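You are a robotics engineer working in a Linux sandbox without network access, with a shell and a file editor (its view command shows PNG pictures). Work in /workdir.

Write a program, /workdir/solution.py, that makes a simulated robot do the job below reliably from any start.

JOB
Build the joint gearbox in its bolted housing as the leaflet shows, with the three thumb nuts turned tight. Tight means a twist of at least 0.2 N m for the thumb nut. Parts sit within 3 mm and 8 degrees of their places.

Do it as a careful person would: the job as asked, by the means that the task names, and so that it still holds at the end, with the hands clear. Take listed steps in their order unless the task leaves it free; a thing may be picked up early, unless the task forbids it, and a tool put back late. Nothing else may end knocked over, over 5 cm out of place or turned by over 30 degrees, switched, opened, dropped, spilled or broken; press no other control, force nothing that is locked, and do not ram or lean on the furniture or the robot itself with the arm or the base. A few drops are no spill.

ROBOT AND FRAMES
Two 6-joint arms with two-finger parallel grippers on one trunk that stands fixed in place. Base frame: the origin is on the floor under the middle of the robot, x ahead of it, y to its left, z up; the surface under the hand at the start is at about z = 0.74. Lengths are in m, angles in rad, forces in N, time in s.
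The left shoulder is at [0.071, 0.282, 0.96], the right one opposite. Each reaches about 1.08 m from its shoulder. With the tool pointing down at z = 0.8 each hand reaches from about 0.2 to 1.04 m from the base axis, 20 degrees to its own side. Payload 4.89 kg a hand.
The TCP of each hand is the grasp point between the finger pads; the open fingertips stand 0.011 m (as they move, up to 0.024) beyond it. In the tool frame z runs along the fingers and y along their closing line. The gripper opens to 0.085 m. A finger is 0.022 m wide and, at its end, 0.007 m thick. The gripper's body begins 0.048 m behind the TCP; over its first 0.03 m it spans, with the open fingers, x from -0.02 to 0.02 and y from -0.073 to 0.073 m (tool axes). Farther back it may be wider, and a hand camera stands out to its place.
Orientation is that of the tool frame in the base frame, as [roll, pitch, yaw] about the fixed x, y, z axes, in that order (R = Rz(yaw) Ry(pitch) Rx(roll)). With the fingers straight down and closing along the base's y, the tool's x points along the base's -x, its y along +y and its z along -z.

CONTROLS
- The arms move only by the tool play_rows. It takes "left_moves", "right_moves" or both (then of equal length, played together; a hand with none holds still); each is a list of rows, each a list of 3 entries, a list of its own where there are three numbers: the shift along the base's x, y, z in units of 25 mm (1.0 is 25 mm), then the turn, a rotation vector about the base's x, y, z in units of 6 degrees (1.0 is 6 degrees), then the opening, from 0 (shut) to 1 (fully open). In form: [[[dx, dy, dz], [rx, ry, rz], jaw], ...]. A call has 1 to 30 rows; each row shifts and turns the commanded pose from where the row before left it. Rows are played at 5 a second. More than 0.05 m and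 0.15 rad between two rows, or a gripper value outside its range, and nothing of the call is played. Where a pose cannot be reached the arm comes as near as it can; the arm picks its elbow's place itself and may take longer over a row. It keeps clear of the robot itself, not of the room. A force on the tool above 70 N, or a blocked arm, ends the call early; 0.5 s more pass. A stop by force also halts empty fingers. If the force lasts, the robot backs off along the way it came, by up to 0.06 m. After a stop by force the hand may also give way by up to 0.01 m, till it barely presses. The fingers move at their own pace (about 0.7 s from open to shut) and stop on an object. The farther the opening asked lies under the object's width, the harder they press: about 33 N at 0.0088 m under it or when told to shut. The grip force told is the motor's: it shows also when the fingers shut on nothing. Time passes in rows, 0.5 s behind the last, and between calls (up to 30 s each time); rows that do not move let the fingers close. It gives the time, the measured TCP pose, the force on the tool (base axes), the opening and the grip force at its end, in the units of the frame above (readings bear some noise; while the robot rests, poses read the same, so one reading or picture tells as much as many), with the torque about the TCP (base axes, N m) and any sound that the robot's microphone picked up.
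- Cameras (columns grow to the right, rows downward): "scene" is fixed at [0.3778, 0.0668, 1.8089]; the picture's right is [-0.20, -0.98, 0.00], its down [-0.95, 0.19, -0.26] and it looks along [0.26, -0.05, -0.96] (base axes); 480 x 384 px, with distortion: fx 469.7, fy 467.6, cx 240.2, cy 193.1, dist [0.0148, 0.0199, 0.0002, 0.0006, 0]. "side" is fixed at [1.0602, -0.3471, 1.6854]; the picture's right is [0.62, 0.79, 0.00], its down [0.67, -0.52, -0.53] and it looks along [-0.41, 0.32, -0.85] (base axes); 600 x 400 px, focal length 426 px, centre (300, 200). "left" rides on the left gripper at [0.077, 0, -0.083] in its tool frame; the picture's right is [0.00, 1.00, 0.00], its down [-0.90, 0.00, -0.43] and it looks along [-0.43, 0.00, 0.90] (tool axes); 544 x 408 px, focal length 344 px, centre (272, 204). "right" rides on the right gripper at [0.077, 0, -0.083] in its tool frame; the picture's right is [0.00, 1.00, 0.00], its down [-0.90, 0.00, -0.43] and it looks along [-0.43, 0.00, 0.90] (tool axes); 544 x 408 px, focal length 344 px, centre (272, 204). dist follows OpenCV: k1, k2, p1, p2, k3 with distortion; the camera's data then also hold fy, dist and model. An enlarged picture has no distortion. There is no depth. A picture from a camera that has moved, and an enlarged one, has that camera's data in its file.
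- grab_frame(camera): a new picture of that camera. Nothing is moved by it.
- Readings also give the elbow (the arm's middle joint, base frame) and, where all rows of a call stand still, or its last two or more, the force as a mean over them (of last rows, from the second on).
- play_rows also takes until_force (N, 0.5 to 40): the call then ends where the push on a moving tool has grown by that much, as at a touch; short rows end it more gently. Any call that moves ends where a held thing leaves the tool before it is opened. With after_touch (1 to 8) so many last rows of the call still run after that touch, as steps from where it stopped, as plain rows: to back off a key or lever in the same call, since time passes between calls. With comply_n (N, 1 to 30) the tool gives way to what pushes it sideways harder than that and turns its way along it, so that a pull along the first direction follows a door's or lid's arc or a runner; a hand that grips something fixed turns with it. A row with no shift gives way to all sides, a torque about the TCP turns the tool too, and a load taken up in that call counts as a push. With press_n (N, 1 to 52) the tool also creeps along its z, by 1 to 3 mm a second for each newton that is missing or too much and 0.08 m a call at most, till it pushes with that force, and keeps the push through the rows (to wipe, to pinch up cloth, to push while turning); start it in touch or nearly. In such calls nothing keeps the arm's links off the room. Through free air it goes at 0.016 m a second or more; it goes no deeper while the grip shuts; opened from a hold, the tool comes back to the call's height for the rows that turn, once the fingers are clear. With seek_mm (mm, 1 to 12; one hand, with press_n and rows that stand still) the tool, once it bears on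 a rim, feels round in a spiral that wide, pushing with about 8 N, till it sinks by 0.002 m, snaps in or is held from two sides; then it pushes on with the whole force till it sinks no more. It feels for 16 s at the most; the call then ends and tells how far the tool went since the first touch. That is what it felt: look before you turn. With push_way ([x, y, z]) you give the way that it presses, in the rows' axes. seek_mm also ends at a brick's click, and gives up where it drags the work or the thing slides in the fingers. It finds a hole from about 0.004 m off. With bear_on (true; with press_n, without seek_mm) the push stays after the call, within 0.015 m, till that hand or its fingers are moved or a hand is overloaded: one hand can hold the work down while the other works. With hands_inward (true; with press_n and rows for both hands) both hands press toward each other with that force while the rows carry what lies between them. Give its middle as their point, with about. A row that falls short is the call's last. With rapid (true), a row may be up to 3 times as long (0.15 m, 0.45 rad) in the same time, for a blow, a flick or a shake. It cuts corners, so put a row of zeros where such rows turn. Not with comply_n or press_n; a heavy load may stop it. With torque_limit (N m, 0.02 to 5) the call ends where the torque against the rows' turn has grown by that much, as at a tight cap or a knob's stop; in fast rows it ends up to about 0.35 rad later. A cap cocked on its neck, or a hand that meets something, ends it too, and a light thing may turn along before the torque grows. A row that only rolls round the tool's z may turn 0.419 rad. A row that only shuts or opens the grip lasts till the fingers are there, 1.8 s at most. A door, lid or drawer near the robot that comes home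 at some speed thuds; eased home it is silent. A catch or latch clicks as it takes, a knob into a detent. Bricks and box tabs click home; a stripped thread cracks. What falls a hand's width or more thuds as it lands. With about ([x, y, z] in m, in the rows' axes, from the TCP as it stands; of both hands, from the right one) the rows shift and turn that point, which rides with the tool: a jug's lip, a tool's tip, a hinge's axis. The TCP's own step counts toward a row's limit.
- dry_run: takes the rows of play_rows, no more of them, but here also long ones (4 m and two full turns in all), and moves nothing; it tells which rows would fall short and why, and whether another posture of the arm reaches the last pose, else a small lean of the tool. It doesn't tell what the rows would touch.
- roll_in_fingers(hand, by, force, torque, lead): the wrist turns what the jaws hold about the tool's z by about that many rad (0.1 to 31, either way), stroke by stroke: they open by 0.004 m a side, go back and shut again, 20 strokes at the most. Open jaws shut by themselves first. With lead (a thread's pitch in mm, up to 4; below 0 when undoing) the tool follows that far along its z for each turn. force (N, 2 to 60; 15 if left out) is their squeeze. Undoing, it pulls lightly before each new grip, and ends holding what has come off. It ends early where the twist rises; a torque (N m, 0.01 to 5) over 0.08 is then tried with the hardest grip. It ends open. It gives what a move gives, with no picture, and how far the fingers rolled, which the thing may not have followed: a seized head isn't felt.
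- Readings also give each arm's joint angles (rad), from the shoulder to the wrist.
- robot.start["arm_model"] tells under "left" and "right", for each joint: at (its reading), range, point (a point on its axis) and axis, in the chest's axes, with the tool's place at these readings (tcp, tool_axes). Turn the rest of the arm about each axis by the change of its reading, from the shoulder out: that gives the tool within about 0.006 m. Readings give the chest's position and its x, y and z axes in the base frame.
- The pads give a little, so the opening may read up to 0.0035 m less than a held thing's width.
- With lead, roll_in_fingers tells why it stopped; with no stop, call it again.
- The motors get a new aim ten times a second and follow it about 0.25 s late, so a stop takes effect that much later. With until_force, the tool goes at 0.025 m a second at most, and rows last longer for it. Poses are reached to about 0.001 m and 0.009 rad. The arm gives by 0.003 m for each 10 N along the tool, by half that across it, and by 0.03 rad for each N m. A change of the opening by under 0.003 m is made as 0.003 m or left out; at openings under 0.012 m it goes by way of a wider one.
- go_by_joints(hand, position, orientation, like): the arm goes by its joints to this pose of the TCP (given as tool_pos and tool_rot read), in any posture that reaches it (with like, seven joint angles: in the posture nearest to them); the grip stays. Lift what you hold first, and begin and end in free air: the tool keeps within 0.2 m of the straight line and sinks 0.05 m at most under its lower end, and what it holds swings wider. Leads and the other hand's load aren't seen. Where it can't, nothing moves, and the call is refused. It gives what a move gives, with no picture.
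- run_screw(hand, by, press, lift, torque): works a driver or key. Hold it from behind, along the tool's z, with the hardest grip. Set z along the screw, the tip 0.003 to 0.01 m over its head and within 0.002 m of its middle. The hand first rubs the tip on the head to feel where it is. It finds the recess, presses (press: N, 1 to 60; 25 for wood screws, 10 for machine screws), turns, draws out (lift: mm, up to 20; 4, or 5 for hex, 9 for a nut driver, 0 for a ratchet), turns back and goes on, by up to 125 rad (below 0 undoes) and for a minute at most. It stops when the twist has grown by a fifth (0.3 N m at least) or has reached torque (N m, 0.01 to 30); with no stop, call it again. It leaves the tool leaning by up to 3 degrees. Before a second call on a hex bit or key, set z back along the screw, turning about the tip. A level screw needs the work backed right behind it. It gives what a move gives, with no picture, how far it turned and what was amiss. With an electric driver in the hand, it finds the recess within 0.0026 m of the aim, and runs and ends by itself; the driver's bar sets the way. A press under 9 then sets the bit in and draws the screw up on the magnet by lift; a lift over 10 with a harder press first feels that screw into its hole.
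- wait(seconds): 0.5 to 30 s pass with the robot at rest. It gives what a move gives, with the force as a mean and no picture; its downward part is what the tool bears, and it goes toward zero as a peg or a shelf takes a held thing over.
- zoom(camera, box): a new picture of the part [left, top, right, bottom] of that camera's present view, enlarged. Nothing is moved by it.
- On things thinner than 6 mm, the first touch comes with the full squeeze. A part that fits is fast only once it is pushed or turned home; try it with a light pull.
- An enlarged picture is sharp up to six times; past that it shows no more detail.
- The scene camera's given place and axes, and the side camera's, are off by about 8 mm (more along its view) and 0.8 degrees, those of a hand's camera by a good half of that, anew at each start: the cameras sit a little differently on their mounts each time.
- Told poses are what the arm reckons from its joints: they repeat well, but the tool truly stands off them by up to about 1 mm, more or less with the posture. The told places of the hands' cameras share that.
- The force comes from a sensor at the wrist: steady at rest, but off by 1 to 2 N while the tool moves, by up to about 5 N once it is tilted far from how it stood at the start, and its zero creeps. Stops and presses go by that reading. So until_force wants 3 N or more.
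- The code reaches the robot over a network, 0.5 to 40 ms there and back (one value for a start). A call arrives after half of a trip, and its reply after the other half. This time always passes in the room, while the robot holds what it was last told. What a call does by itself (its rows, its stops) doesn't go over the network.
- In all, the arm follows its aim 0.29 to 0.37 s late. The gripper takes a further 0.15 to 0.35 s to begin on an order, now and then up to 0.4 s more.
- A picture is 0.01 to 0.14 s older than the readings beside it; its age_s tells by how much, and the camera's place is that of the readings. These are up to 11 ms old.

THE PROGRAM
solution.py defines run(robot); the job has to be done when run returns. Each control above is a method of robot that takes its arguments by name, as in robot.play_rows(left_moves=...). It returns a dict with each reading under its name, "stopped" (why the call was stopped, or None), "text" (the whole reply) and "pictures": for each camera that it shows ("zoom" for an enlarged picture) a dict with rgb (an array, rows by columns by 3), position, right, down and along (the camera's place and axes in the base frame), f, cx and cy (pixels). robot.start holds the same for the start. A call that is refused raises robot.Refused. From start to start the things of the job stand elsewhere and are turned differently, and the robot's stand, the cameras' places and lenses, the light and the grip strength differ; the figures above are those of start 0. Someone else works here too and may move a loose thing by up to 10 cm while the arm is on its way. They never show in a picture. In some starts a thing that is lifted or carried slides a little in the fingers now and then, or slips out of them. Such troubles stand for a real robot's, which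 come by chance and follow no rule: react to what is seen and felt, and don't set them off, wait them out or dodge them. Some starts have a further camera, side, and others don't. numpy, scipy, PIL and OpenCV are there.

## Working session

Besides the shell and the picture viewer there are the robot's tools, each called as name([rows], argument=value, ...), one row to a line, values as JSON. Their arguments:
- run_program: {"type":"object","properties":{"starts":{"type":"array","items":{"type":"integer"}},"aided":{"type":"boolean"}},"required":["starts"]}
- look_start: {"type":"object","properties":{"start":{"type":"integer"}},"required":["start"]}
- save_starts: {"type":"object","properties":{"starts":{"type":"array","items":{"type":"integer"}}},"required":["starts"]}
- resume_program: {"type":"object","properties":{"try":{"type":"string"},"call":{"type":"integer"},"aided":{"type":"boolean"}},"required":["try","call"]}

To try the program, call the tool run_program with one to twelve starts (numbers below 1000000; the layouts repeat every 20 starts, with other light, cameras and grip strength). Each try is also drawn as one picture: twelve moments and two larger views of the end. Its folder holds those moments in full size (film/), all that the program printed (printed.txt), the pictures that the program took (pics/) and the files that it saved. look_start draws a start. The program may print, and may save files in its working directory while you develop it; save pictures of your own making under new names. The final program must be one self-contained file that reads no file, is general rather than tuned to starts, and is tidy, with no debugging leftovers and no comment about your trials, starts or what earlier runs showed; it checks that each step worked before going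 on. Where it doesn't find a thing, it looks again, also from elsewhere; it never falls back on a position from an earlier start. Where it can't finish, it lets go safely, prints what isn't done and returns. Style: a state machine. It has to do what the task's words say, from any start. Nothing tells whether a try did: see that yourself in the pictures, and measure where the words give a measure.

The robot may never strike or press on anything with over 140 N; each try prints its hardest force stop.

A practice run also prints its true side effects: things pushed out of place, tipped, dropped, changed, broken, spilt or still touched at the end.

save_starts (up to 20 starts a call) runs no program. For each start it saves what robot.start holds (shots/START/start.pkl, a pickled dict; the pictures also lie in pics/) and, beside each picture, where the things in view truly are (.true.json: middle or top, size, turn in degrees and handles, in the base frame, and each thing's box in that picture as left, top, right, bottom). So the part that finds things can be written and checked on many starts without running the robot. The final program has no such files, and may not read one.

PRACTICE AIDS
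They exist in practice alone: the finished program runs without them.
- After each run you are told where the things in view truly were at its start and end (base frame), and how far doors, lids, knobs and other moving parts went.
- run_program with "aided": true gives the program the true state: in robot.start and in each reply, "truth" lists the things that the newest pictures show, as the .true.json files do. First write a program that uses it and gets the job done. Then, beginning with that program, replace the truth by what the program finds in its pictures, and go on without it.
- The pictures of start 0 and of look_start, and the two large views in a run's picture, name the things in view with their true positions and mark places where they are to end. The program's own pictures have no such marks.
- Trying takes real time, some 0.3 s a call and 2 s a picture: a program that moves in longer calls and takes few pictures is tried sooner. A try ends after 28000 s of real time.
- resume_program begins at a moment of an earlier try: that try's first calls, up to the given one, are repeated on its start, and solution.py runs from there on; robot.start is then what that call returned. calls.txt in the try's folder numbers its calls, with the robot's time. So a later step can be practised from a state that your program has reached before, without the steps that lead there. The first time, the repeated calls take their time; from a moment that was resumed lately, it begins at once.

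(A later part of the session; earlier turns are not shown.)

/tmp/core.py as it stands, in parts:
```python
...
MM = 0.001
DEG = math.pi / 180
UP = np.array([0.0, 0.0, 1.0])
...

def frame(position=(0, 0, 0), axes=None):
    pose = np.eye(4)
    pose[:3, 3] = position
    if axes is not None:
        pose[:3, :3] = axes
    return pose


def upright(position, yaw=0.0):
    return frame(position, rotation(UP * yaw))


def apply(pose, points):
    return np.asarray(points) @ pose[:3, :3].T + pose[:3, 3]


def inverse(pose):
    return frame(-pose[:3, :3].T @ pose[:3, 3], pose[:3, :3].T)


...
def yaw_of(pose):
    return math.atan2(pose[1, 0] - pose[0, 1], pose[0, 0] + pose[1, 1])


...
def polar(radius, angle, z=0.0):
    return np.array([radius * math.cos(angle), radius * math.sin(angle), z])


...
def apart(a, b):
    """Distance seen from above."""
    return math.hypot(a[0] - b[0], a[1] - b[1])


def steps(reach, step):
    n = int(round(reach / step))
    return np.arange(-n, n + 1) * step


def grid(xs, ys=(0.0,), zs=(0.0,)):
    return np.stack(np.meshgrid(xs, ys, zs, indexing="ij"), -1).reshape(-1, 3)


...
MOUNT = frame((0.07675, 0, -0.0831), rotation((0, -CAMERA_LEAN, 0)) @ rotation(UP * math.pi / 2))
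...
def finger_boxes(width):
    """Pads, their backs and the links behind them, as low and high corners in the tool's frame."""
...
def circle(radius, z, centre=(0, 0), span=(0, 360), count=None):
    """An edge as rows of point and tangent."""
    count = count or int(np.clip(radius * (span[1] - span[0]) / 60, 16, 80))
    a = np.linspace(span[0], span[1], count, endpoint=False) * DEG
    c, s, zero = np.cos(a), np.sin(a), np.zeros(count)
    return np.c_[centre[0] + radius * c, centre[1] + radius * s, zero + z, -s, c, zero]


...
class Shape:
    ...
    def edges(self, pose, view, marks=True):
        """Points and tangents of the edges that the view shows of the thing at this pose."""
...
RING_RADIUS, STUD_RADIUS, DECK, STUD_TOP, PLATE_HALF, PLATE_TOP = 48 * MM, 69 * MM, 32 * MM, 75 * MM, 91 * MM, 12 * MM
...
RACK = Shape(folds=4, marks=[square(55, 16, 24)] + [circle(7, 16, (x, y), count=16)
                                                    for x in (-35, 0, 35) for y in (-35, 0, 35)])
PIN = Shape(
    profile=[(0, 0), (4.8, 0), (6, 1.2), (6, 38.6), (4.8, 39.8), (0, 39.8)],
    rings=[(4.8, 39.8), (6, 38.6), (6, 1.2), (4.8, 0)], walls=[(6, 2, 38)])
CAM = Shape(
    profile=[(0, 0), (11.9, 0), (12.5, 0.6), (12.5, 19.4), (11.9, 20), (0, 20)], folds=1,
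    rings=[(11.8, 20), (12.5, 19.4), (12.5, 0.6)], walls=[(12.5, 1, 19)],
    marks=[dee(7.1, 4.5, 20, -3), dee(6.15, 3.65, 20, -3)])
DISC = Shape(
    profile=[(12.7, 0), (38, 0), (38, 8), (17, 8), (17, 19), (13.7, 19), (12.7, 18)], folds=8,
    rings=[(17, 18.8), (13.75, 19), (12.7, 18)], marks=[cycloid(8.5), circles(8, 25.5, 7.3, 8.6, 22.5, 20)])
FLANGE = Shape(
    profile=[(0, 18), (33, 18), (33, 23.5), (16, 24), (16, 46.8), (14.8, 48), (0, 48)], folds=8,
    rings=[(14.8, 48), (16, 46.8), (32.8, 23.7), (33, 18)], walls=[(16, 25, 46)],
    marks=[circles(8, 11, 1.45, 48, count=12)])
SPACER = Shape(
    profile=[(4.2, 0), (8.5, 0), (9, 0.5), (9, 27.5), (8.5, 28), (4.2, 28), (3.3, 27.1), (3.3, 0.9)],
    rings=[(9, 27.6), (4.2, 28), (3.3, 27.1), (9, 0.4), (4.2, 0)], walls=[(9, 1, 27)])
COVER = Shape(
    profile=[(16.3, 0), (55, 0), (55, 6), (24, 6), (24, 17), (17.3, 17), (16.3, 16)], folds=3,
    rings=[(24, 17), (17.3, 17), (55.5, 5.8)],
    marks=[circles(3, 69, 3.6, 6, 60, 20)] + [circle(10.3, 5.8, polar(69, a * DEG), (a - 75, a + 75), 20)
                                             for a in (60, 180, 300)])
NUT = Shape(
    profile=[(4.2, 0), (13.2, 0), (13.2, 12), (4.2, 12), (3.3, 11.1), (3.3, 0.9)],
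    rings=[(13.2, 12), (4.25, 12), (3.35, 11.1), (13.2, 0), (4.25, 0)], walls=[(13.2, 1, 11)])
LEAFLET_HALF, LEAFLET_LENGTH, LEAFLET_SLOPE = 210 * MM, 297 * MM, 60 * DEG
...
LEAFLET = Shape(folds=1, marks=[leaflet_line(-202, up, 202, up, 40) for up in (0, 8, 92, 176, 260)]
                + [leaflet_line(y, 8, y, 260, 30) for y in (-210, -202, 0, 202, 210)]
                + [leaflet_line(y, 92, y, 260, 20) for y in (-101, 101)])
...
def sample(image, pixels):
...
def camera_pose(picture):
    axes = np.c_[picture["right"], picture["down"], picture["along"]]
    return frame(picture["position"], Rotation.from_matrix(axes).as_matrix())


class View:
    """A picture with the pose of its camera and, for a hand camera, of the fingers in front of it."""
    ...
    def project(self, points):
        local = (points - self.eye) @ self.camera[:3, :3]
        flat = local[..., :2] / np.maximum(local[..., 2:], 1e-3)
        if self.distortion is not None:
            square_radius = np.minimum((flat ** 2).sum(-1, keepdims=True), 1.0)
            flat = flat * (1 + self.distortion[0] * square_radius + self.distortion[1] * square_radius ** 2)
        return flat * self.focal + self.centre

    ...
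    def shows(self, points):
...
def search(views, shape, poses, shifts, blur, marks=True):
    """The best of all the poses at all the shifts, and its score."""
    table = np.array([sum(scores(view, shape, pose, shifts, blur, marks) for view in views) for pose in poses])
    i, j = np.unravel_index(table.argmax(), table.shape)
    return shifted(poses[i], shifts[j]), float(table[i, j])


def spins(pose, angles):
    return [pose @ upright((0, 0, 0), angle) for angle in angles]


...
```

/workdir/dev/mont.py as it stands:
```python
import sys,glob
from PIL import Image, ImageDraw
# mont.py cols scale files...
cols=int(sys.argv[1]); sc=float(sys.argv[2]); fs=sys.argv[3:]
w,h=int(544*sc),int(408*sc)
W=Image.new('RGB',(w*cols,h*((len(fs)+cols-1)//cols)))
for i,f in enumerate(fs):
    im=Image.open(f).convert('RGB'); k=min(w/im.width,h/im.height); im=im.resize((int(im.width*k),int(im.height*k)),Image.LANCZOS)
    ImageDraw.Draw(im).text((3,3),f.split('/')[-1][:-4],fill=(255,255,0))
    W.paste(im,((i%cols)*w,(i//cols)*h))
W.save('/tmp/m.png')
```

run_program(starts=[0,3,8,9,12,13])

```text
start 0: the program ran to its end; ended at 65 s after 45 calls; force stops 0; side effects: none; picture: runs/007_start0/film.png
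truly, at the start (base frame, m): ring pin middle [0.787, 0.213, 0.76], turned 29.0 degrees; ring pin middle [0.568, 0.257, 0.76], turned -90.0 degrees; ring pin middle [0.481, -0.04, 0.76], turned 114.0 degrees; ring pin middle [0.443, 0.076, 0.76], turned 147.0 degrees; ring pin middle [0.665, 0.105, 0.76], turned -1.0 degrees; ring pin middle [0.753, 0.116, 0.76], turned 57.0 degrees; ring pin middle [0.754, 0.014, 0.76], turned 117.0 degrees; ring pin middle [0.58, 0.172, 0.76], turned -147.0 degrees; ring pin middle [0.703, 0.348, 0.76], turned -87.0 degrees; cam middle [0.539, -0.112, 0.75], turned -124.0 degrees; lobed disc middle [0.623, 0.344, 0.749], turned 177.0 degrees; output flange middle [0.643, -0.402, 0.764], turned -98.0 degrees; gearbox cover middle [0.65, -0.208, 0.749], turned -172.0 degrees; spacer middle [0.518, -0.194, 0.754], turned 18.0 degrees; spacer middle [0.448, -0.332, 0.754], turned -4.0 degrees; spacer middle [0.669, -0.325, 0.754], turned -123.0 degrees
truly, at the end (base frame, m): ring pin middle [0.787, 0.213, 0.76], turned 29.0 degrees; ring pin middle [0.568, 0.257, 0.76], turned -90.0 degrees; ring pin middle [0.481, -0.04, 0.76], turned 114.0 degrees; ring pin middle [0.443, 0.076, 0.76], turned 147.0 degrees; ring pin middle [0.665, 0.105, 0.76], turned -1.0 degrees; ring pin middle [0.753, 0.116, 0.76], turned 57.0 degrees; ring pin middle [0.754, 0.014, 0.76], turned 117.0 degrees; ring pin middle [0.58, 0.172, 0.76], turned -147.0 degrees; ring pin middle [0.703, 0.348, 0.76], turned -87.0 degrees; cam middle [0.539, -0.112, 0.75], turned -124.0 degrees; lobed disc middle [0.623, 0.344, 0.749], turned 177.0 degrees; output flange middle [0.643, -0.402, 0.764], turned -98.0 degrees; gearbox cover middle [0.65, -0.208,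 0.749], turned -172.0 degrees; spacer middle [0.518, -0.194, 0.754], turned 18.0 degrees; spacer middle [0.448, -0.332, 0.754], turned -4.0 degrees; spacer middle [0.669, -0.325, 0.754], turned -123.0 degrees
left 6 [ 3.02 -0.39  7.54] [651.22   0.03 740.93] -89.84 0.122
right 6 [-1.87  4.54 -1.34] [650.83   0.3  740.24] -89.71 0.156

start 3: the program ran to its end; ended at 68 s after 45 calls; force stops 0; side effects: none; picture: runs/007_start3/film.png
truly, at the start (base frame, m): ring pin middle [0.4, 0.007, 0.76], turned -141.0 degrees; ring pin middle [0.463, 0.173, 0.765], turned 93.0 degrees; ring pin middle [0.462, 0.321, 0.76], turned -16.0 degrees; ring pin middle [0.298, 0.042, 0.76], turned 92.0 degrees; ring pin middle [0.604, 0.22, 0.76], turned 143.0 degrees; ring pin middle [0.612, 0.336, 0.76], turned 50.0 degrees; ring pin middle [0.633, 0.179, 0.76], turned -168.0 degrees; ring pin middle [0.418, 0.106, 0.76], turned -61.0 degrees; ring pin middle [0.622, -0.037, 0.76], turned 12.0 degrees; cam middle [0.327, 0.29, 0.75], turned -156.0 degrees; lobed disc middle [0.351, -0.072, 0.749], turned 112.0 degrees; output flange middle [0.301, -0.19, 0.764], turned 79.0 degrees; gearbox cover middle [0.57, -0.264, 0.749], turned 24.0 degrees; spacer middle [0.405, -0.409, 0.754], turned 70.0 degrees; spacer middle [0.541, -0.406, 0.754], turned -149.0 degrees; spacer middle [0.407, -0.158, 0.754], turned 172.0 degrees
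truly, at the end (base frame, m): ring pin middle [0.4, 0.007, 0.76], turned -141.0 degrees; ring pin middle [0.463, 0.173, 0.765], turned 93.0 degrees; ring pin middle [0.462, 0.321, 0.76], turned -16.0 degrees; ring pin middle [0.298, 0.042, 0.76], turned 92.0 degrees; ring pin middle [0.604, 0.22, 0.76], turned 143.0 degrees; ring pin middle [0.612, 0.336, 0.76], turned 50.0 degrees; ring pin middle [0.633, 0.179, 0.76], turned -168.0 degrees; ring pin middle [0.418, 0.106, 0.76], turned -61.0 degrees; ring pin middle [0.622, -0.037, 0.76], turned 12.0 degrees; cam middle [0.327, 0.29, 0.75], turned -156.0 degrees; lobed disc middle [0.351, -0.072, 0.749], turned 112.0 degrees; output flange middle [0.301, -0.19, 0.764], turned 79.0 degrees; gearbox cover middle [0.57, -0.264, 0.749], turned 24.0 degrees; spacer middle [0.405, -0.409, 0.754], turned 70.0 degrees; spacer middle [0.541, -0.406, 0.754], turned -149.0 degrees; spacer middle [0.407, -0.158, 0.754], turned 172.0 degrees
left 6 [-1.5   2.41  2.87] [500.59   0.57 740.48] -89.64 0.143
right 6 [-2.04 -4.61 -0.39] [500.46   0.77 740.08] -90.11 0.129

start 8: the program ran to its end; ended at 70 s after 45 calls; force stops 0; side effects: none; picture: runs/007_start8/film.png
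truly, at the start (base frame, m): ring pin middle [0.485, 0.449, 0.76], turned 39.0 degrees; ring pin middle [0.448, 0.278, 0.76], turned -169.0 degrees; ring pin middle [0.395, 0.242, 0.76], turned 143.0 degrees; ring pin middle [0.374, 0.175, 0.76], turned -146.0 degrees; ring pin middle [0.521, 0.039, 0.76], turned 110.0 degrees; ring pin middle [0.619, 0.41, 0.76], turned 180.0 degrees; ring pin middle [0.391, 0.295, 0.76], turned -98.0 degrees; ring pin middle [0.516, 0.499, 0.76], turned -180.0 degrees; ring pin middle [0.317, 0.334, 0.76], turned -67.0 degrees; cam middle [0.288, 0.196, 0.75], turned -159.0 degrees; lobed disc middle [0.308, 0.476, 0.749], turned 82.0 degrees; output flange middle [0.38, -0.103, 0.764], turned -128.0 degrees; gearbox cover middle [0.525, -0.065, 0.749], turned 84.0 degrees; spacer middle [0.324, 0.129, 0.754], turned 62.0 degrees; spacer middle [0.377, -0.228, 0.754], turned -123.0 degrees; spacer middle [0.561, -0.314, 0.754], turned -175.0 degrees
truly, at the end (base frame, m): ring pin middle [0.485, 0.449, 0.76], turned 39.0 degrees; ring pin middle [0.448, 0.278, 0.76], turned -169.0 degrees; ring pin middle [0.395, 0.242, 0.76], turned 143.0 degrees; ring pin middle [0.374, 0.175, 0.76], turned -146.0 degrees; ring pin middle [0.521, 0.039, 0.76], turned 110.0 degrees; ring pin middle [0.619, 0.41, 0.76], turned 180.0 degrees; ring pin middle [0.391, 0.295, 0.76], turned -98.0 degrees; ring pin middle [0.516, 0.499, 0.76], turned -180.0 degrees; ring pin middle [0.317, 0.334, 0.76], turned -67.0 degrees; cam middle [0.288, 0.196, 0.75], turned -159.0 degrees; lobed disc middle [0.308, 0.476, 0.749], turned 82.0 degrees; output flange middle [0.38, -0.103, 0.764], turned -128.0 degrees; gearbox cover middle [0.525, -0.065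, 0.749], turned 84.0 degrees; spacer middle [0.324, 0.129, 0.754], turned 62.0 degrees; spacer middle [0.377, -0.228, 0.754], turned -123.0 degrees; spacer middle [0.561, -0.314, 0.754], turned -175.0 degrees
left 6 [-1.49  2.65 -4.9 ] [500.63 149.53 740.51] -89.71 0.134
right 6 [ 3.32  1.56 -1.43] [499.6  150.77 740.06] -90.14 0.151

start 9: the program ran to its end; ended at 68 s after 45 calls; force stops 0; side effects: none; picture: runs/007_start9/film.png
truly, at the start (base frame, m): ring pin middle [0.709, 0.186, 0.76], turned 37.0 degrees; ring pin middle [0.446, 0.262, 0.76], turned -55.0 degrees; ring pin middle [0.736, 0.226, 0.76], turned 155.0 degrees; ring pin middle [0.458, 0.102, 0.76], turned -15.0 degrees; ring pin middle [0.638, 0.426, 0.76], turned 122.0 degrees; ring pin middle [0.457, 0.192, 0.76], turned -75.0 degrees; ring pin middle [0.547, 0.201, 0.76], turned -101.0 degrees; ring pin middle [0.786, 0.109, 0.76], turned 146.0 degrees; ring pin middle [0.599, 0.455, 0.76], turned -50.0 degrees; cam middle [0.528, 0.314, 0.75], turned -55.0 degrees; lobed disc middle [0.51, 0.453, 0.749], turned 59.0 degrees; output flange middle [0.604, -0.227, 0.764], turned -90.0 degrees; gearbox cover middle [0.567, -0.072, 0.749], turned -156.0 degrees; spacer middle [0.435, -0.153, 0.754], turned 77.0 degrees; spacer middle [0.489, -0.255, 0.754], turned -36.0 degrees; spacer middle [0.512, -0.214, 0.754], turned -68.0 degrees
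truly, at the end (base frame, m): ring pin middle [0.709, 0.186, 0.76], turned 37.0 degrees; ring pin middle [0.446, 0.262, 0.76], turned -55.0 degrees; ring pin middle [0.736, 0.226, 0.76], turned 155.0 degrees; ring pin middle [0.458, 0.102, 0.76], turned -15.0 degrees; ring pin middle [0.638, 0.426, 0.76], turned 122.0 degrees; ring pin middle [0.457, 0.192, 0.76], turned -75.0 degrees; ring pin middle [0.547, 0.201, 0.76], turned -101.0 degrees; ring pin middle [0.786, 0.109, 0.76], turned 146.0 degrees; ring pin middle [0.599, 0.455, 0.76], turned -50.0 degrees; cam middle [0.528, 0.314, 0.75], turned -55.0 degrees; lobed disc middle [0.51, 0.453, 0.749], turned 59.0 degrees; output flange middle [0.604, -0.227, 0.764], turned -90.0 degrees; gearbox cover middle [0.567, -0.072, 0.749], turned -156.0 degrees; spacer middle [0.435, -0.153, 0.754], turned 77.0 degrees; spacer middle [0.489, -0.255, 0.754], turned -36.0 degrees; spacer middle [0.512, -0.214, 0.754], turned -68.0 degrees
left 6 [ 5.3   2.26 -3.49] [599.82 101.   739.86] -89.37 0.182
right 6 [ 0.86 -1.87 -0.08] [600.77 100.5  740.4 ] -89.89 0.133

start 12: the program ran to its end; ended at 66 s after 45 calls; force stops 0; side effects: none; picture: runs/007_start12/film.png
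truly, at the start (base frame, m): ring pin middle [0.705, 0.16, 0.76], turned 1.0 degrees; ring pin middle [0.605, 0.233, 0.76], turned 102.0 degrees; ring pin middle [0.541, 0.102, 0.76], turned -134.0 degrees; ring pin middle [0.831, 0.134, 0.76], turned 125.0 degrees; ring pin middle [0.618, 0.3, 0.76], turned 105.0 degrees; ring pin middle [0.799, 0.145, 0.76], turned 85.0 degrees; ring pin middle [0.598, 0.121, 0.76], turned 0.0 degrees; ring pin middle [0.83, 0.244, 0.76], turned -114.0 degrees; ring pin middle [0.532, 0.231, 0.76], turned -55.0 degrees; cam middle [0.838, -0.056, 0.75], turned -107.0 degrees; lobed disc middle [0.535, 0.365, 0.749], turned -171.0 degrees; output flange middle [0.566, -0.006, 0.764], turned 46.0 degrees; gearbox cover middle [0.729, -0.106, 0.749], turned -9.0 degrees; spacer middle [0.662, -0.313, 0.754], turned 141.0 degrees; spacer middle [0.48, -0.142, 0.754], turned -3.0 degrees; spacer middle [0.609, -0.172, 0.754], turned -160.0 degrees
truly, at the end (base frame, m): ring pin middle [0.705, 0.16, 0.76], turned 1.0 degrees; ring pin middle [0.605, 0.233, 0.76], turned 102.0 degrees; ring pin middle [0.541, 0.102, 0.76], turned -134.0 degrees; ring pin middle [0.831, 0.134, 0.76], turned 125.0 degrees; ring pin middle [0.618, 0.3, 0.76], turned 105.0 degrees; ring pin middle [0.799, 0.145, 0.76], turned 85.0 degrees; ring pin middle [0.598, 0.121, 0.76], turned 0.0 degrees; ring pin middle [0.83, 0.244, 0.76], turned -114.0 degrees; ring pin middle [0.532, 0.231, 0.76], turned -55.0 degrees; cam middle [0.838, -0.056, 0.75], turned -107.0 degrees; lobed disc middle [0.535, 0.365, 0.749], turned -171.0 degrees; output flange middle [0.566, -0.006, 0.764], turned 46.0 degrees; gearbox cover middle [0.729, -0.106, 0.749],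 turned -9.0 degrees; spacer middle [0.662, -0.313, 0.754], turned 141.0 degrees; spacer middle [0.48, -0.142, 0.754], turned -3.0 degrees; spacer middle [0.609, -0.172, 0.754], turned -160.0 degrees
left 6 [ 2.39 -4.39 -4.49] [700.76  50.61 740.37] -90.34 0.144
right 6 [0.43 1.56 1.66] [700.74  50.21 740.6 ] -90.43 0.132

start 13: the program ran to its end; ended at 65 s after 45 calls; force stops 0; side effects: none; picture: runs/007_start13/film.png
truly, at the start (base frame, m): ring pin middle [0.481, 0.212, 0.76], turned 29.0 degrees; ring pin middle [0.602, 0.411, 0.76], turned 100.0 degrees; ring pin middle [0.442, 0.416, 0.76], turned -28.0 degrees; ring pin middle [0.701, 0.443, 0.76], turned -68.0 degrees; ring pin middle [0.629, 0.271, 0.76], turned 156.0 degrees; ring pin middle [0.489, 0.046, 0.76], turned -25.0 degrees; ring pin middle [0.7, 0.249, 0.76], turned -57.0 degrees; ring pin middle [0.811, 0.273, 0.76], turned -28.0 degrees; ring pin middle [0.85, 0.431, 0.76], turned 159.0 degrees; cam middle [0.48, 0.152, 0.75], turned -81.0 degrees; lobed disc middle [0.593, 0.523, 0.749], turned 121.0 degrees; output flange middle [0.778, 0.173, 0.764], turned 133.0 degrees; gearbox cover middle [0.719, -0.088, 0.749], turned 70.0 degrees; spacer middle [0.616, -0.259, 0.754], turned 134.0 degrees; spacer middle [0.918, -0.155, 0.754], turned -77.0 degrees; spacer middle [0.505, -0.066, 0.754], turned -170.0 degrees
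truly, at the end (base frame, m): ring pin middle [0.481, 0.212, 0.76], turned 29.0 degrees; ring pin middle [0.602, 0.411, 0.76], turned 100.0 degrees; ring pin middle [0.442, 0.416, 0.76], turned -28.0 degrees; ring pin middle [0.701, 0.443, 0.76], turned -68.0 degrees; ring pin middle [0.629, 0.271, 0.76], turned 156.0 degrees; ring pin middle [0.489, 0.046, 0.76], turned -25.0 degrees; ring pin middle [0.7, 0.249, 0.76], turned -57.0 degrees; ring pin middle [0.811, 0.273, 0.76], turned -28.0 degrees; ring pin middle [0.85, 0.431, 0.76], turned 159.0 degrees; cam middle [0.48, 0.152, 0.75], turned -81.0 degrees; lobed disc middle [0.593, 0.523, 0.749], turned 121.0 degrees; output flange middle [0.778, 0.173, 0.764], turned 133.0 degrees; gearbox cover middle [0.719, -0.088, 0.749], turned 70.0 degrees; spacer middle [0.616, -0.259, 0.754], turned 134.0 degrees; spacer middle [0.918, -0.155, 0.754], turned -77.0 degrees; spacer middle [0.505, -0.066, 0.754], turned -170.0 degrees
left 6 [-0.11 -4.37  2.36] [649.64 148.49 740.27] -90.26 0.111
right 6 [2.48 1.54 0.9 ] [650.   149.13 740.35] -89.75 0.113
```

```bash
cd /workdir; python3 dev/mont.py 4 0.85 $(ls runs/007_start9/pics/*left.png runs/007_start9/pics/*right.png | grep -v 000_) $(ls runs/007_start3/pics/*left.png | grep -v 000_)
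```

```text
(no output)
```

View /tmp/m.png

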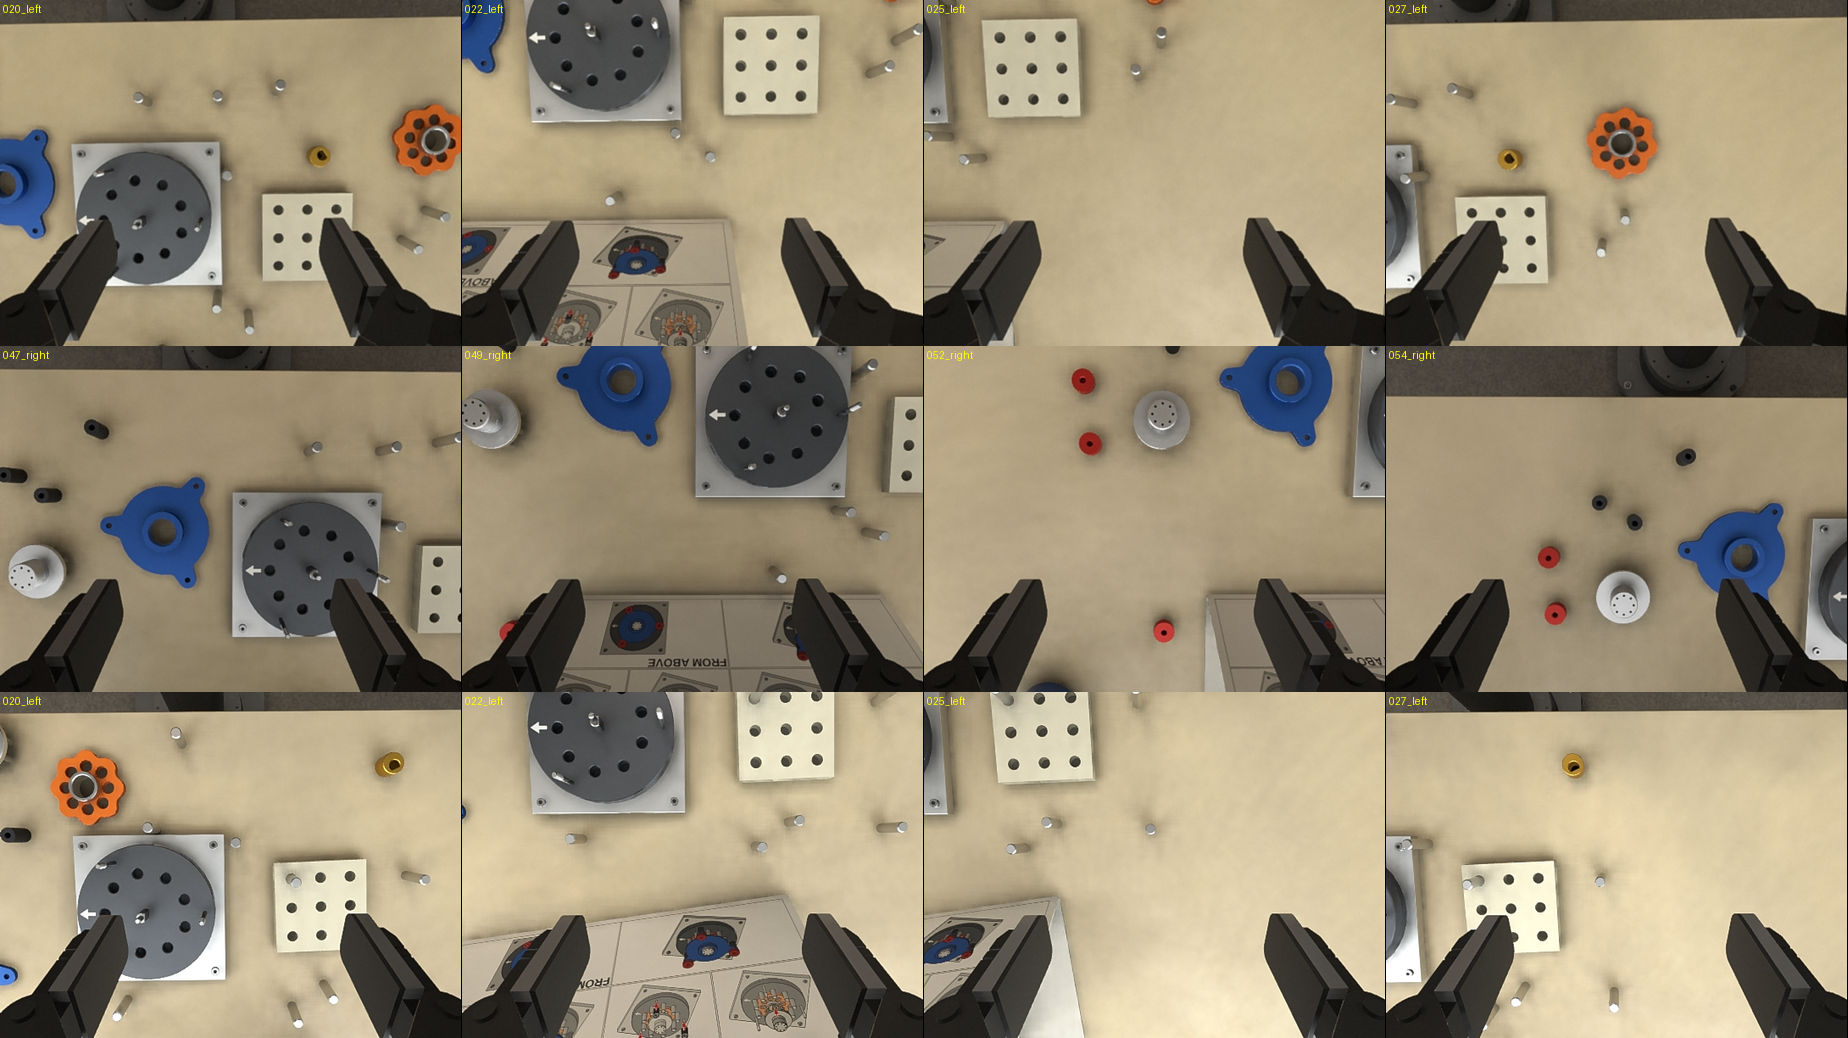

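```bash
cd /workdir; cat > dev/util.py <<'EOF'
import sys,json,glob,pickle,time,os
import numpy as np
from PIL import Image
np.set_printoptions(precision=2,suppress=True,linewidth=170)
os.system('cat /workdir/src/* > /tmp/core.py'); sys.path.insert(0,'/tmp')
from core import *
def truth(n):
    T={}
    for f in glob.glob(f'/workdir/shots/{n%20}/pics/*.true.json'):
        for t in json.load(open(f))['things']: T[(t['name'],tuple(t['centre']))]=t
    return list(T.values())
def load(f):
    p=json.load(open(f[:-4]+'.json'))
    for k in('position','right','down','along'): p[k]=np.array(p[k])
    p['rgb']=np.array(Image.open(f).convert('RGB')); return p
def hview(p,mount,width=.085):
    tool=camera_pose(p)@inverse(MOUNT); return View(p,tool@mount,tool,width)
def draw(v,shape=None,pose=None,im=None,col=(0,255,0)):
    im=v.rgb.astype(np.uint8).copy() if im is None else im
    if shape is not None:
        P,T=shape.edges(pose,v)
        for u in v.project(P): cv2.circle(im,(int(round(u[0]*16)),int(round(u[1]*16))),8,col,-1,cv2.LINE_8,4)
    return im
def mont(ims,cols=4,f='/tmp/m.png',sc=1):
    ims=list(ims); ims+= [ims[0]*0]*(-len(ims)%cols)
    W=np.vstack([np.hstack(ims[i:i+cols]) for i in range(0,len(ims),cols)])
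    if sc!=1: W=cv2.resize(W,None,fx=sc,fy=sc,interpolation=cv2.INTER_AREA)
    cv2.imwrite(f,np.ascontiguousarray(W[...,::-1]).astype(np.uint8))
EOF
cat > /tmp/a.py <<'EOF'
import sys; sys.path.insert(0,'/workdir/dev')
from util import *
import collections
S=collections.defaultdict(list)
for n in (0,3,8,9,12,13):
    D=pickle.load(open(f'runs/007_start{n}/survey.pkl','rb')); H=D['left']['housing'][:3,3]
    for h in('left','right'):
        for p in D[h]['survey']:
            v=hview(p,D[h]['mount']); L=np.log(cv2.GaussianBlur(v.rgb,(0,0),1)+6)
            F=np.dstack([L[...,0]-L[...,1],L[...,2]-L[...,1],L[...,1]])
            g=grid(H[0]+np.arange(-.2,.16,.01),H[1]+np.arange(-.6,.6,.01),[.74]); g=g[v.shows(g)]; X=sample(F,v.project(g)); t=np.median(X,0)
            S['table abs'].append(t); X=X-t; X=X[(abs(X[:,1])<.1)&(abs(X[:,0])<.1)]; S['table sd'].append(X.std(0))
            def add(name,P):
                P=np.array(P); P=P[v.shows(P)]
                if len(P): S[name].append(np.median(sample(F,v.project(P)),0)-t)
            for q in truth(n):
                c=np.array(q['centre']); top=q['foot_top_z'][1]
                r,z={'ring pin':(.002,top),'cam':(.009,top),'lobed disc':(.036,.749),'output flange':(.025,.764),'gearbox cover':(.035,.746),'spacer':(.006,top)}[q['name']]
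                add(q['name'],[(c[0]+r*np.cos(a),c[1]+r*np.sin(a),z) for a in np.arange(8)*np.pi/4])
            add('deck',[H+(.025,0,.032)]); add('plate',[H+(.06,.08,.012)]); add('leaflet',[H+(.25,.0,.08),H+(.25,.15,.08),H+(.25,-.15,.08)]); add('rack',[H+(.01,.185,.016),H+(.045,.22,.016)])
            m=F[...,0]-t[0]>.7; m&=F[...,1]-t[1]>-.1
            if m.sum()>100: S['red'].append(np.median(F[m],0)-t)
for k,v in S.items(): v=np.array(v); print(k,len(v),*[np.percentile(v[:,i],[0,5,50,95,100]) for i in range(3)])
EOF
python3 /tmp/a.py
```

```text
table abs 48 [0.04 0.04 0.08 0.12 0.12] [-0.24 -0.23 -0.2  -0.17 -0.17] [4.86 4.91 5.08 5.28 5.35]
table sd 48 [0.   0.01 0.01 0.02 0.02] [0.01 0.01 0.02 0.03 0.04] [0.11 0.12 0.16 0.18 0.22]
ring pin 174 [-0.1  -0.1  -0.08 -0.05 -0.03] [0.12 0.13 0.17 0.21 0.22] [-0.53 -0.39 -0.09  0.32  0.45]
cam 15 [0.11 0.12 0.16 0.18 0.18] [-0.79 -0.77 -0.68 -0.58 -0.57] [-0.57 -0.57 -0.4   0.08  0.12]
lobed disc 17 [0.53 0.56 0.59 0.61 0.61] [-0.82 -0.81 -0.71 -0.5  -0.41] [-0.57 -0.54 -0.48 -0.43 -0.43]
gearbox cover 31 [-0.98 -0.7  -0.63 -0.59 -0.57] [0.72 0.73 0.77 0.8  0.95] [-1.48 -0.89 -0.66 -0.39 -0.33]
deck 24 [-0.13 -0.13 -0.12 -0.09 -0.09] [0.2  0.21 0.22 0.25 0.26] [-0.81 -0.79 -0.59 -0.44 -0.43]
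plate 29 [-0.1  -0.1  -0.08 -0.07 -0.07] [0.16 0.17 0.19 0.21 0.22] [-0.21 -0.19  0.07  0.38  0.41]
rack 30 [-0.07 -0.06 -0.05 -0.05 -0.04] [0.06 0.06 0.08 0.09 0.09] [0.05 0.11 0.19 0.24 0.25]
leaflet 17 [-0.09 -0.07 -0.02  0.03  0.2 ] [0.04 0.05 0.08 0.15 0.22] [-0.79 -0.55 -0.11  0.09  0.23]
red 31 [0.82 0.82 1.05 1.19 1.22] [0.   0.01 0.07 0.11 0.11] [-1.55 -1.51 -1.26 -0.84 -0.82]
spacer 41 [-0.09 -0.09 -0.08 -0.05 -0.05] [0.14 0.14 0.18 0.19 0.2 ] [-1.23 -1.18 -1.11 -0.78 -0.56]
output flange 19 [-0.1  -0.1  -0.07 -0.06 -0.05] [0.15 0.15 0.17 0.2  0.21] [-0.28 -0.2   0.01  0.35  0.36]
```

```bash
cd /workdir; cat > src/60_parts.py <<'EOF'
# ---------------------------------------------------------------- the parts, in the leaflet's order

class Kind:
    """A kind of part.

    seats: (radius, degrees from the arrow, height of the foot) in the housing; entry: how far above its seat it first
    meets anything; grip: (width, height of the fingertips); bulk: (radius, height) cylinders that hold it;
    face: (colour, height, inner radius, outer radius) of what shows from above. All in mm.
    """

    def __init__(self, name, shape, seats, entry, grip, bulk, face):
        self.name, self.shape = name, shape
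        self.seats = [frame(polar(radius * MM, angle * DEG, z * MM)) for radius, angle, z in seats]
        self.entry = entry * MM
        self.width, self.tips = np.array(grip) * MM
        self.bulk = np.array(bulk) * MM
        self.radius = self.bulk[:, 0].max()
        self.colour, self.face = face[0], np.array(face[1:]) * MM


STUDS = (60, 180, 300)
RING_PIN = Kind("ring pin", PIN, [(48, 40 * k, 17) for k in range(9)], 15, (12, 24), [(6, 40)], ("steel", 40, 0, 4))
THUMB_NUT = Kind("thumb nut", NUT, [(69, a, 66) for a in STUDS], 9, (26.4, 2.5), [(13.5, 12)], ("red", 11, 5, 12))
KINDS = [
    RING_PIN,
    Kind("cam", CAM, [(3, 0, 32)], 32, (25, 7), [(12.5, 20)], ("gold", 17, 7, 11)),
    Kind("lobed disc", DISC, [(3, 0, 32)], 32, (34, 10.5), [(45, 9), (17, 19)], ("orange", 8, 32, 39)),
    Kind("output flange", FLANGE, [(0, 0, 34)], 24, (32, 32), [(33, 24), (16, 48)], ("steel", 24, 0, 30)),
    Kind("spacer", SPACER, [(69, a, 32) for a in STUDS], 43, (18, 14), [(9, 28)], ("black", 24, 0, 7.5)),
    Kind("gearbox cover", COVER, [(0, 0, 60)], 22, (48, 7.5), [(80, 6), (24, 17)], ("blue", 6, 26, 53)),
    THUMB_NUT,
]


class Thing:
    """One part and where it was last seen."""

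    def __init__(self, kind, pose):
        self.kind, self.pose = kind, pose

    @property
    def place(self):
        return self.pose[:3, 3]


# ---------------------------------------------------------------- finding things on the table

def colour_maps(view, table):
    """For each of the parts' colours, where the picture has it; judged against the table at the given points."""
    light = np.log(cv2.GaussianBlur(view.rgb, (0, 0), 0.8) + 6)
    tints = np.dstack([light[..., 0] - light[..., 1], light[..., 2] - light[..., 1], light[..., 1]])
    ground = sample(tints, view.project(table[view.shows(table)]))
    warmth = ground[:, 0] - ground[:, 1]
    ground = ground[(warmth > np.percentile(warmth, 40)) & (warmth < np.percentile(warmth, 85))]
    red, blue, bright = np.moveaxis(tints - np.median(ground, 0), 2, 0)
    grey = np.clip((blue - red - 0.12) / 0.08, 0, 1) * (blue - red < 0.55)
    maps = {"red": (red > 0.6) & (blue > -0.22), "orange": (red > 0.36) & (blue < -0.28),
            "gold": (red < 0.33) & (red > -0.05) & (blue < -0.33), "blue": (red < -0.33) & (blue > 0.42),
            "black": (np.abs(red + 0.05) < 0.25) & (np.abs(blue - 0.12) < 0.25) & (bright < -0.55),
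            "steel": grey * (bright > -0.7), "cream": np.clip(bright / 0.1, 0, 1) * (np.abs(blue - red - 0.13) < 0.06)}
    return {name: np.asarray(mask, np.float32) for name, mask in maps.items()}


def ring_mean(image, inner, outer):
    reach = steps(math.ceil(outer), 1)
    distance = np.hypot(*np.meshgrid(reach, reach))
    kernel = ((distance >= inner) & (distance <= outer)).astype(np.float32)
    return cv2.filter2D(image, -1, kernel / kernel.sum(), borderType=cv2.BORDER_CONSTANT)


class Chart:
    """What a set of views shows of the table round the housing, seen from above."""
    STEP = 1.5 * MM

    def __init__(self, views, housing):
        self.views, self.origin = views, housing[:3, 3]
        xs, ys = np.arange(-0.3, 0.44, self.STEP), np.arange(-0.66, 0.66, self.STEP)
        self.cells = self.origin + grid(xs, ys).reshape(len(xs), len(ys), 3)
        table = self.origin + grid(np.arange(-0.22, 0.4, 0.01), np.arange(-0.6, 0.6, 0.01))
        self.maps = [colour_maps(view, table) for view in views]

    def likeness(self, colour, height, inner, outer, margin=None):
        """How much each cell is the middle of a ring of the colour, with none of it beyond the margin."""
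        cells = self.cells + UP * height
        total, weight = np.zeros((2, *cells.shape[:2]), np.float32)
        for view, maps in zip(self.views, self.maps):
            shown = np.kron(view.shows(cells[::3, ::3]), np.ones((3, 3), np.float32))[:len(cells), :cells.shape[1]]
            mask = sample(maps[colour], view.project(cells)) * shown
            seen = ring_mean(shown, inner / self.STEP, outer / self.STEP)
            score = ring_mean(mask, inner / self.STEP, outer / self.STEP) / np.maximum(seen, 0.3)
            if margin:
                score -= 0.8 * ring_mean(mask, margin / self.STEP, margin / self.STEP + 2)
            total += score * seen ** 4
            weight += seen ** 4
        return total / np.maximum(weight, 0.3)

    def peaks(self, score, least, spacing):
        score = cv2.GaussianBlur(score, (0, 0), 0.7)
        found = []
        while score.max() > least and len(found) < 30:
            best = np.unravel_index(score.argmax(), score.shape)
            found.append((self.cells[best], float(score[best])))
            score[np.linalg.norm(self.cells - self.cells[best], axis=2) < spacing] = 0
        return found

    def spots(self, kind, room):
        """Where parts of this kind seem to stand, with how sure that is; the surest first."""
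        score = self.likeness(kind.colour, *kind.face, margin=kind.radius + 3 * MM)
        score[~room.is_table(self.cells, kind.face[2] / 2)] = 0
        return self.peaks(score, 0.3, 1.8 * kind.radius)

    def rack(self):
        found = self.peaks(self.likeness("cream", 16 * MM, 0, 52 * MM, 80 * MM), 0.15, 0.1)[:3]
        fits = [search(self.views, RACK, spins(upright(place), np.arange(0, 90, 3) * DEG),
                       grid(steps(0.02, 2.5 * MM), steps(0.02, 2.5 * MM)), 1.8 * MM) for place, _ in found]
        pose, score = max(fits, key=lambda fit: fit[1], default=(None, 0.0))
        return pose if score > 0.5 else None

    def leaflet(self):
        views = [view for view in self.views if view.shows(self.origin + grid([0.22], steps(0.2, 0.05))).any()]
        guess = upright(self.origin + (0.2, 0, 4 * MM))
        pose, _ = search(views, LEAFLET, spins(guess, steps(18, 2) * DEG),
                         grid(steps(0.06, 5 * MM), steps(0.14, 7 * MM)), 4 * MM)
        pose, score = search(views, LEAFLET, spins(pose, steps(2, 0.5) * DEG),
                             grid(steps(6 * MM, 2 * MM), steps(8 * MM, 2 * MM)), 1.5 * MM)
        return pose, score


# ---------------------------------------------------------------- keeping clear

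def hand_balls(width):
    """Rows of place and radius that cover the hand, in the tool's frame."""
    balls = []
    for low, high in finger_boxes(width):
        counts = np.ceil((high - low) / (4 * MM, 4 * MM, 20 * MM)).astype(int) + 1
        balls += [(*point, 0) for point in grid(*map(np.linspace, low, high, counts))]
    body = [(0, y, z, 21) for y in (-50, -25, 0, 25, 50) for z in (-65, -85)]
    body += [(0, 0, z, 43) for z in range(-110, -241, -26)] + [(0, 0, -250, 62)]
    body += [(-38, y, z, 18) for y in (-8, 8) for z in (-98, -114)] + [(85, 0, -100, 24), (58, 0, -112, 14)]
    return np.vstack([balls, np.array(body) * MM])


class Room:
    """What stands on the table, as far as the hands must keep clear of it."""

    def __init__(self, housing):
        self.housing, self.rack, self.leaflet = housing, None, None
        self.loose, self.built, self.tall = [], [], []

    def is_table(self, points, margin):
        """Whether the points lie beside the housing and the leaflet."""
        free = np.abs(apply(inverse(self.housing), points)[..., :2]).max(-1) > PLATE_HALF + margin
        local = apply(inverse(self.leaflet), points)
        return free & ((local[..., 0] < -margin) | (np.abs(local[..., 1]) > LEAFLET_HALF + margin))

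    def posts(self, without):
        posts = [(*self.housing[:2, 3], 81 * MM, DECK), (*self.housing[:2, 3], 6 * MM, 64 * MM)]
        posts += [(*apply(self.housing, polar(STUD_RADIUS, a * DEG))[:2], 3 * MM, STUD_TOP) for a in STUDS]
        posts += [(*apply(self.housing, polar(109 * MM, a * DEG))[:2], 7 * MM, 19 * MM) for a in range(45, 360, 90)]
        for thing in self.loose + self.built:
            if thing is not without:
                foot = thing.place[2] - self.housing[2, 3]
                posts += [(*thing.place[:2], radius, foot + height) for radius, height in thing.kind.bulk]
        return np.array(posts + self.tall)

    def clearance(self, tool, balls, without=None):
        """The least gap between the balls and anything that stands on the table."""
        def gap(aside, above):
            outside = np.hypot(np.maximum(aside, 0), np.maximum(above, 0))
            return outside + np.minimum(np.maximum(aside, above), 0)

        points, posts = apply(tool, balls[:, :3]), self.posts(without)
        posts = posts[np.linalg.norm(posts[:, :2] - tool[:2, 3], axis=1) < 0.2 + posts[:, 2]]
        height = points[:, 2] - self.housing[2, 3]
        gaps = gap(np.linalg.norm(points[:, None, :2] - posts[:, :2], axis=2) - posts[:, 2],
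                   height[:, None] - posts[:, 3]).min(1, initial=1.0)
        for pose, half, top in ((self.housing, PLATE_HALF, PLATE_TOP), (self.rack, 56 * MM, 16 * MM)):
            if pose is not None:
                local = np.abs(apply(inverse(pose), points)[:, :2]) - half
                gaps = np.minimum(gaps, gap(gap(local[:, 0], local[:, 1]), height - top))
        if self.leaflet is not None:
            x, y, z = apply(inverse(self.leaflet), points).T
            sine, cosine = math.sin(LEAFLET_SLOPE), math.cos(LEAFLET_SLOPE)
            face = gap(z * cosine - x * sine, z - LEAFLET_LENGTH * sine)
            gaps = np.minimum(gaps, gap(np.abs(y) - LEAFLET_HALF, face) - 3 * MM)
        return float((gaps - balls[:, 3]).min())


EOF
cat > /tmp/a.py <<'EOF'
import sys; sys.path.insert(0,'/workdir/dev')
from util import *
for n in (0,3,8,9,12,13):
    D=pickle.load(open(f'runs/007_start{n}/survey.pkl','rb')); H=D['left']['housing']; t=time.time()
    V=[hview(p,D[h]['mount']) for h in('left','right') for p in D[h]['survey']]
    ch=Chart(V,H); room=Room(H); room.leaflet,s=ch.leaflet(); t1=time.time(); rack=ch.rack(); t2=time.time()
    print(n,'leaflet',(room.leaflet[:3,3]-H[:3,3])*1000,round(yaw_of(room.leaflet)/DEG,1),round(s,2),'rack',None if rack is None else ((rack[:3,3]-H[:3,3])*1000,round(yaw_of(rack)/DEG)),round(t1-t,1),round(t2-t1,1))
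    T=truth(n)
    for k in KINDS:
        S=ch.spots(k,room); tt=[q for q in T if q['name']==k.name]
        print('  ',k.name,' '.join(f"{s:.2f}/{min([apart(p,q['centre']) for q in tt],default=0)*1000:.0f}" for p,s in S))
    print(round(time.time()-t2,1))
EOF
python3 /tmp/a.py
```

```text
0 leaflet [192.  -2.   4.] 3.0 0.97 rack (array([ 29. , 199.5,   0. ]), 0) 1.3 2.2
   ring pin 0.96/1 0.94/1 0.94/1 0.93/2 0.93/1 0.88/4 0.87/1 0.83/3 0.76/1 0.72/95 0.66/103 0.66/197 0.63/190 0.56/113 0.51/374 0.51/419 0.48/128 0.47/144 0.47/193 0.47/162 0.47/166 0.47/117 0.47/149 0.47/413 0.46/186 0.46/132 0.45/174 0.45/139 0.45/384 0.45/370
   cam 0.85/1
   lobed disc 0.97/1
   output flange 0.97/2 0.58/746 0.30/723
   spacer 0.88/2 0.84/2 0.84/2 0.67/321 0.67/182 0.67/794 0.67/266 0.67/333 0.66/792 0.66/330 0.66/263 0.62/546 0.61/309 0.60/367 0.60/118 0.59/155 0.59/242 0.58/287 0.58/218 0.58/265 0.57/198 0.57/173 0.57/40 0.55/548 0.54/267 0.54/131 0.53/480 0.53/504 0.53/509 0.53/520
   gearbox cover 1.00/11
   thumb nut 0.97/0 0.97/0
9.6
3 leaflet [224.  10.   4.] 8.0 2.0 rack (array([ -1., 208.,   0.]), 3) 1.1 3.6
   ring pin 0.93/1 0.92/2 0.91/2 0.91/1 0.90/1 0.88/3 0.84/2 0.82/3 0.75/2 0.57/99 0.57/275 0.52/231 0.51/210 0.51/109 0.49/92 0.49/139 0.47/452 0.47/125 0.46/156 0.45/201 0.42/238 0.42/220 0.41/171 0.38/198 0.36/233 0.36/207 0.36/255 0.35/262 0.35/219 0.34/230
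   cam 0.87/1
   lobed disc 0.97/1
   output flange 0.95/2
   spacer 0.97/3 0.86/1 0.85/2 0.83/763 0.77/230 0.73/528 0.72/102 0.67/658 0.67/674 0.67/690 0.67/706 0.67/722 0.67/738 0.65/637 0.65/465 0.65/450 0.65/481 0.65/497 0.65/512 0.65/350 0.65/159 0.65/434 0.64/553 0.64/569 0.64/586 0.64/602 0.64/620 0.63/418 0.63/378 0.63/396
   gearbox cover 1.00/13
   thumb nut 0.97/0 0.97/0 0.96/0
11.2
8 leaflet [172. 124.   4.] -7.5 1.67 rack (array([ 29.5, 200. ,   0. ]), 0) 1.6 3.3
   ring pin 0.94/1 0.92/1 0.92/1 0.91/2 0.90/2 0.89/1 0.87/3 0.83/2 0.83/2 0.71/467 0.66/510 0.56/499 0.52/218 0.51/457 0.50/520 0.50/180 0.50/136 0.47/209 0.46/174 0.45/222 0.42/489 0.42/190 0.37/187 0.36/178 0.36/215 0.36/206
   cam 0.93/3
   lobed disc 0.98/1
   output flange 0.99/1
   spacer 0.99/3 0.85/1 0.84/616 0.81/2 0.81/232 0.75/212 0.74/142 0.73/198 0.73/378 0.73/185 0.72/172 0.72/160 0.71/131 0.71/122 0.71/190 0.70/85 0.70/123 0.70/146 0.70/572 0.70/588 0.69/138 0.69/345 0.69/552 0.69/128 0.68/179 0.68/150 0.68/189 0.68/500 0.68/201 0.68/516
   gearbox cover 1.00/14
   thumb nut 0.97/0 0.96/0 0.96/0
11.0
9 leaflet [219. -27.   4.] 0.5 1.29 rack (array([ 30.5, 198. ,   0. ]), 0) 1.2 3.0
   ring pin 0.95/2 0.93/2 0.92/1 0.92/2 0.90/3 0.89/2 0.83/1 0.82/1 0.75/2 0.74/287 0.69/298 0.68/288 0.68/286 0.68/310 0.60/292 0.56/101 0.52/285 0.49/386 0.49/292 0.47/305 0.46/300 0.46/293 0.42/366 0.41/344 0.40/378 0.39/374 0.39/337 0.37/80 0.36/342 0.36/380
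   cam 0.94/0
   lobed disc 0.96/2
   output flange 0.96/2 0.37/323
   spacer 0.95/1 0.89/1 0.87/2 0.86/857 0.75/616 0.73/608 0.72/831 0.72/436 0.71/810 0.71/432 0.70/793 0.70/774 0.70/711 0.70/750 0.70/727 0.69/692 0.68/598 0.67/205 0.67/657 0.67/636 0.67/674 0.67/581 0.66/565 0.66/549 0.66/266 0.66/532 0.65/511 0.64/282 0.64/495 0.61/421
   gearbox cover 1.00/11
   thumb nut 0.98/0 0.98/0 0.98/0
11.7
12 leaflet [203. -11.   4.] -2.0 0.8 rack (array([ 31.5, 198.5,   0. ]), 0) 1.2 3.1
   ring pin 0.97/1 0.95/1 0.92/1 0.91/3 0.88/3 0.88/3 0.86/2 0.85/2 0.77/2 0.74/130 0.68/120 0.67/173 0.66/139 0.58/149 0.57/167 0.57/111 0.52/108 0.51/162 0.49/105 0.49/122 0.48/160 0.47/98 0.46/119 0.44/112 0.39/101 0.39/89 0.38/88 0.38/128 0.37/126 0.37/129
   cam 0.79/1
   lobed disc 0.97/2
   output flange 0.98/2
   spacer 0.82/1 0.81/2 0.80/365 0.80/8 0.71/510 0.68/800 0.67/289 0.67/798 0.66/330 0.65/365 0.63/187 0.63/96 0.58/339 0.57/372 0.57/167 0.55/219 0.55/243 0.54/306 0.54/48 0.54/80 0.54/267 0.54/255 0.54/271 0.54/285 0.54/277 0.54/295 0.54/141 0.52/319 0.52/88 0.52/195
   gearbox cover 1.00/12
   thumb nut 0.97/0 0.95/0 0.56/0
13.3
13 leaflet [207. -37.   4.] 1.5 2.45 rack (array([ 29. , 199.5,   0. ]), 0) 1.5 3.3
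   ring pin 0.96/2 0.95/2 0.95/3 0.92/2 0.91/2 0.90/1 0.90/3 0.87/2 0.69/403 0.61/2 0.56/583 0.54/601 0.50/109 0.48/385 0.47/92 0.47/399 0.46/391 0.43/121 0.43/395 0.42/118 0.42/80 0.41/65 0.40/82 0.39/177 0.38/126 0.37/120 0.37/383 0.37/123 0.37/102 0.36/78
   cam 0.94/1
   lobed disc 0.95/3
   output flange 0.93/2
   spacer 0.89/2 0.86/1 0.82/591 0.81/1 0.76/219 0.75/238 0.73/810 0.69/266 0.67/320 0.64/292 0.64/205 0.63/174 0.62/130 0.61/569 0.61/159 0.60/299 0.60/118 0.59/141 0.59/153 0.59/216 0.56/335 0.55/188 0.55/198 0.55/351 0.55/208 0.55/268 0.55/228 0.55/244 0.55/230 0.55/220
   gearbox cover 1.00/12
   thumb nut 0.98/0 0.97/0 0.97/0
12.6
```

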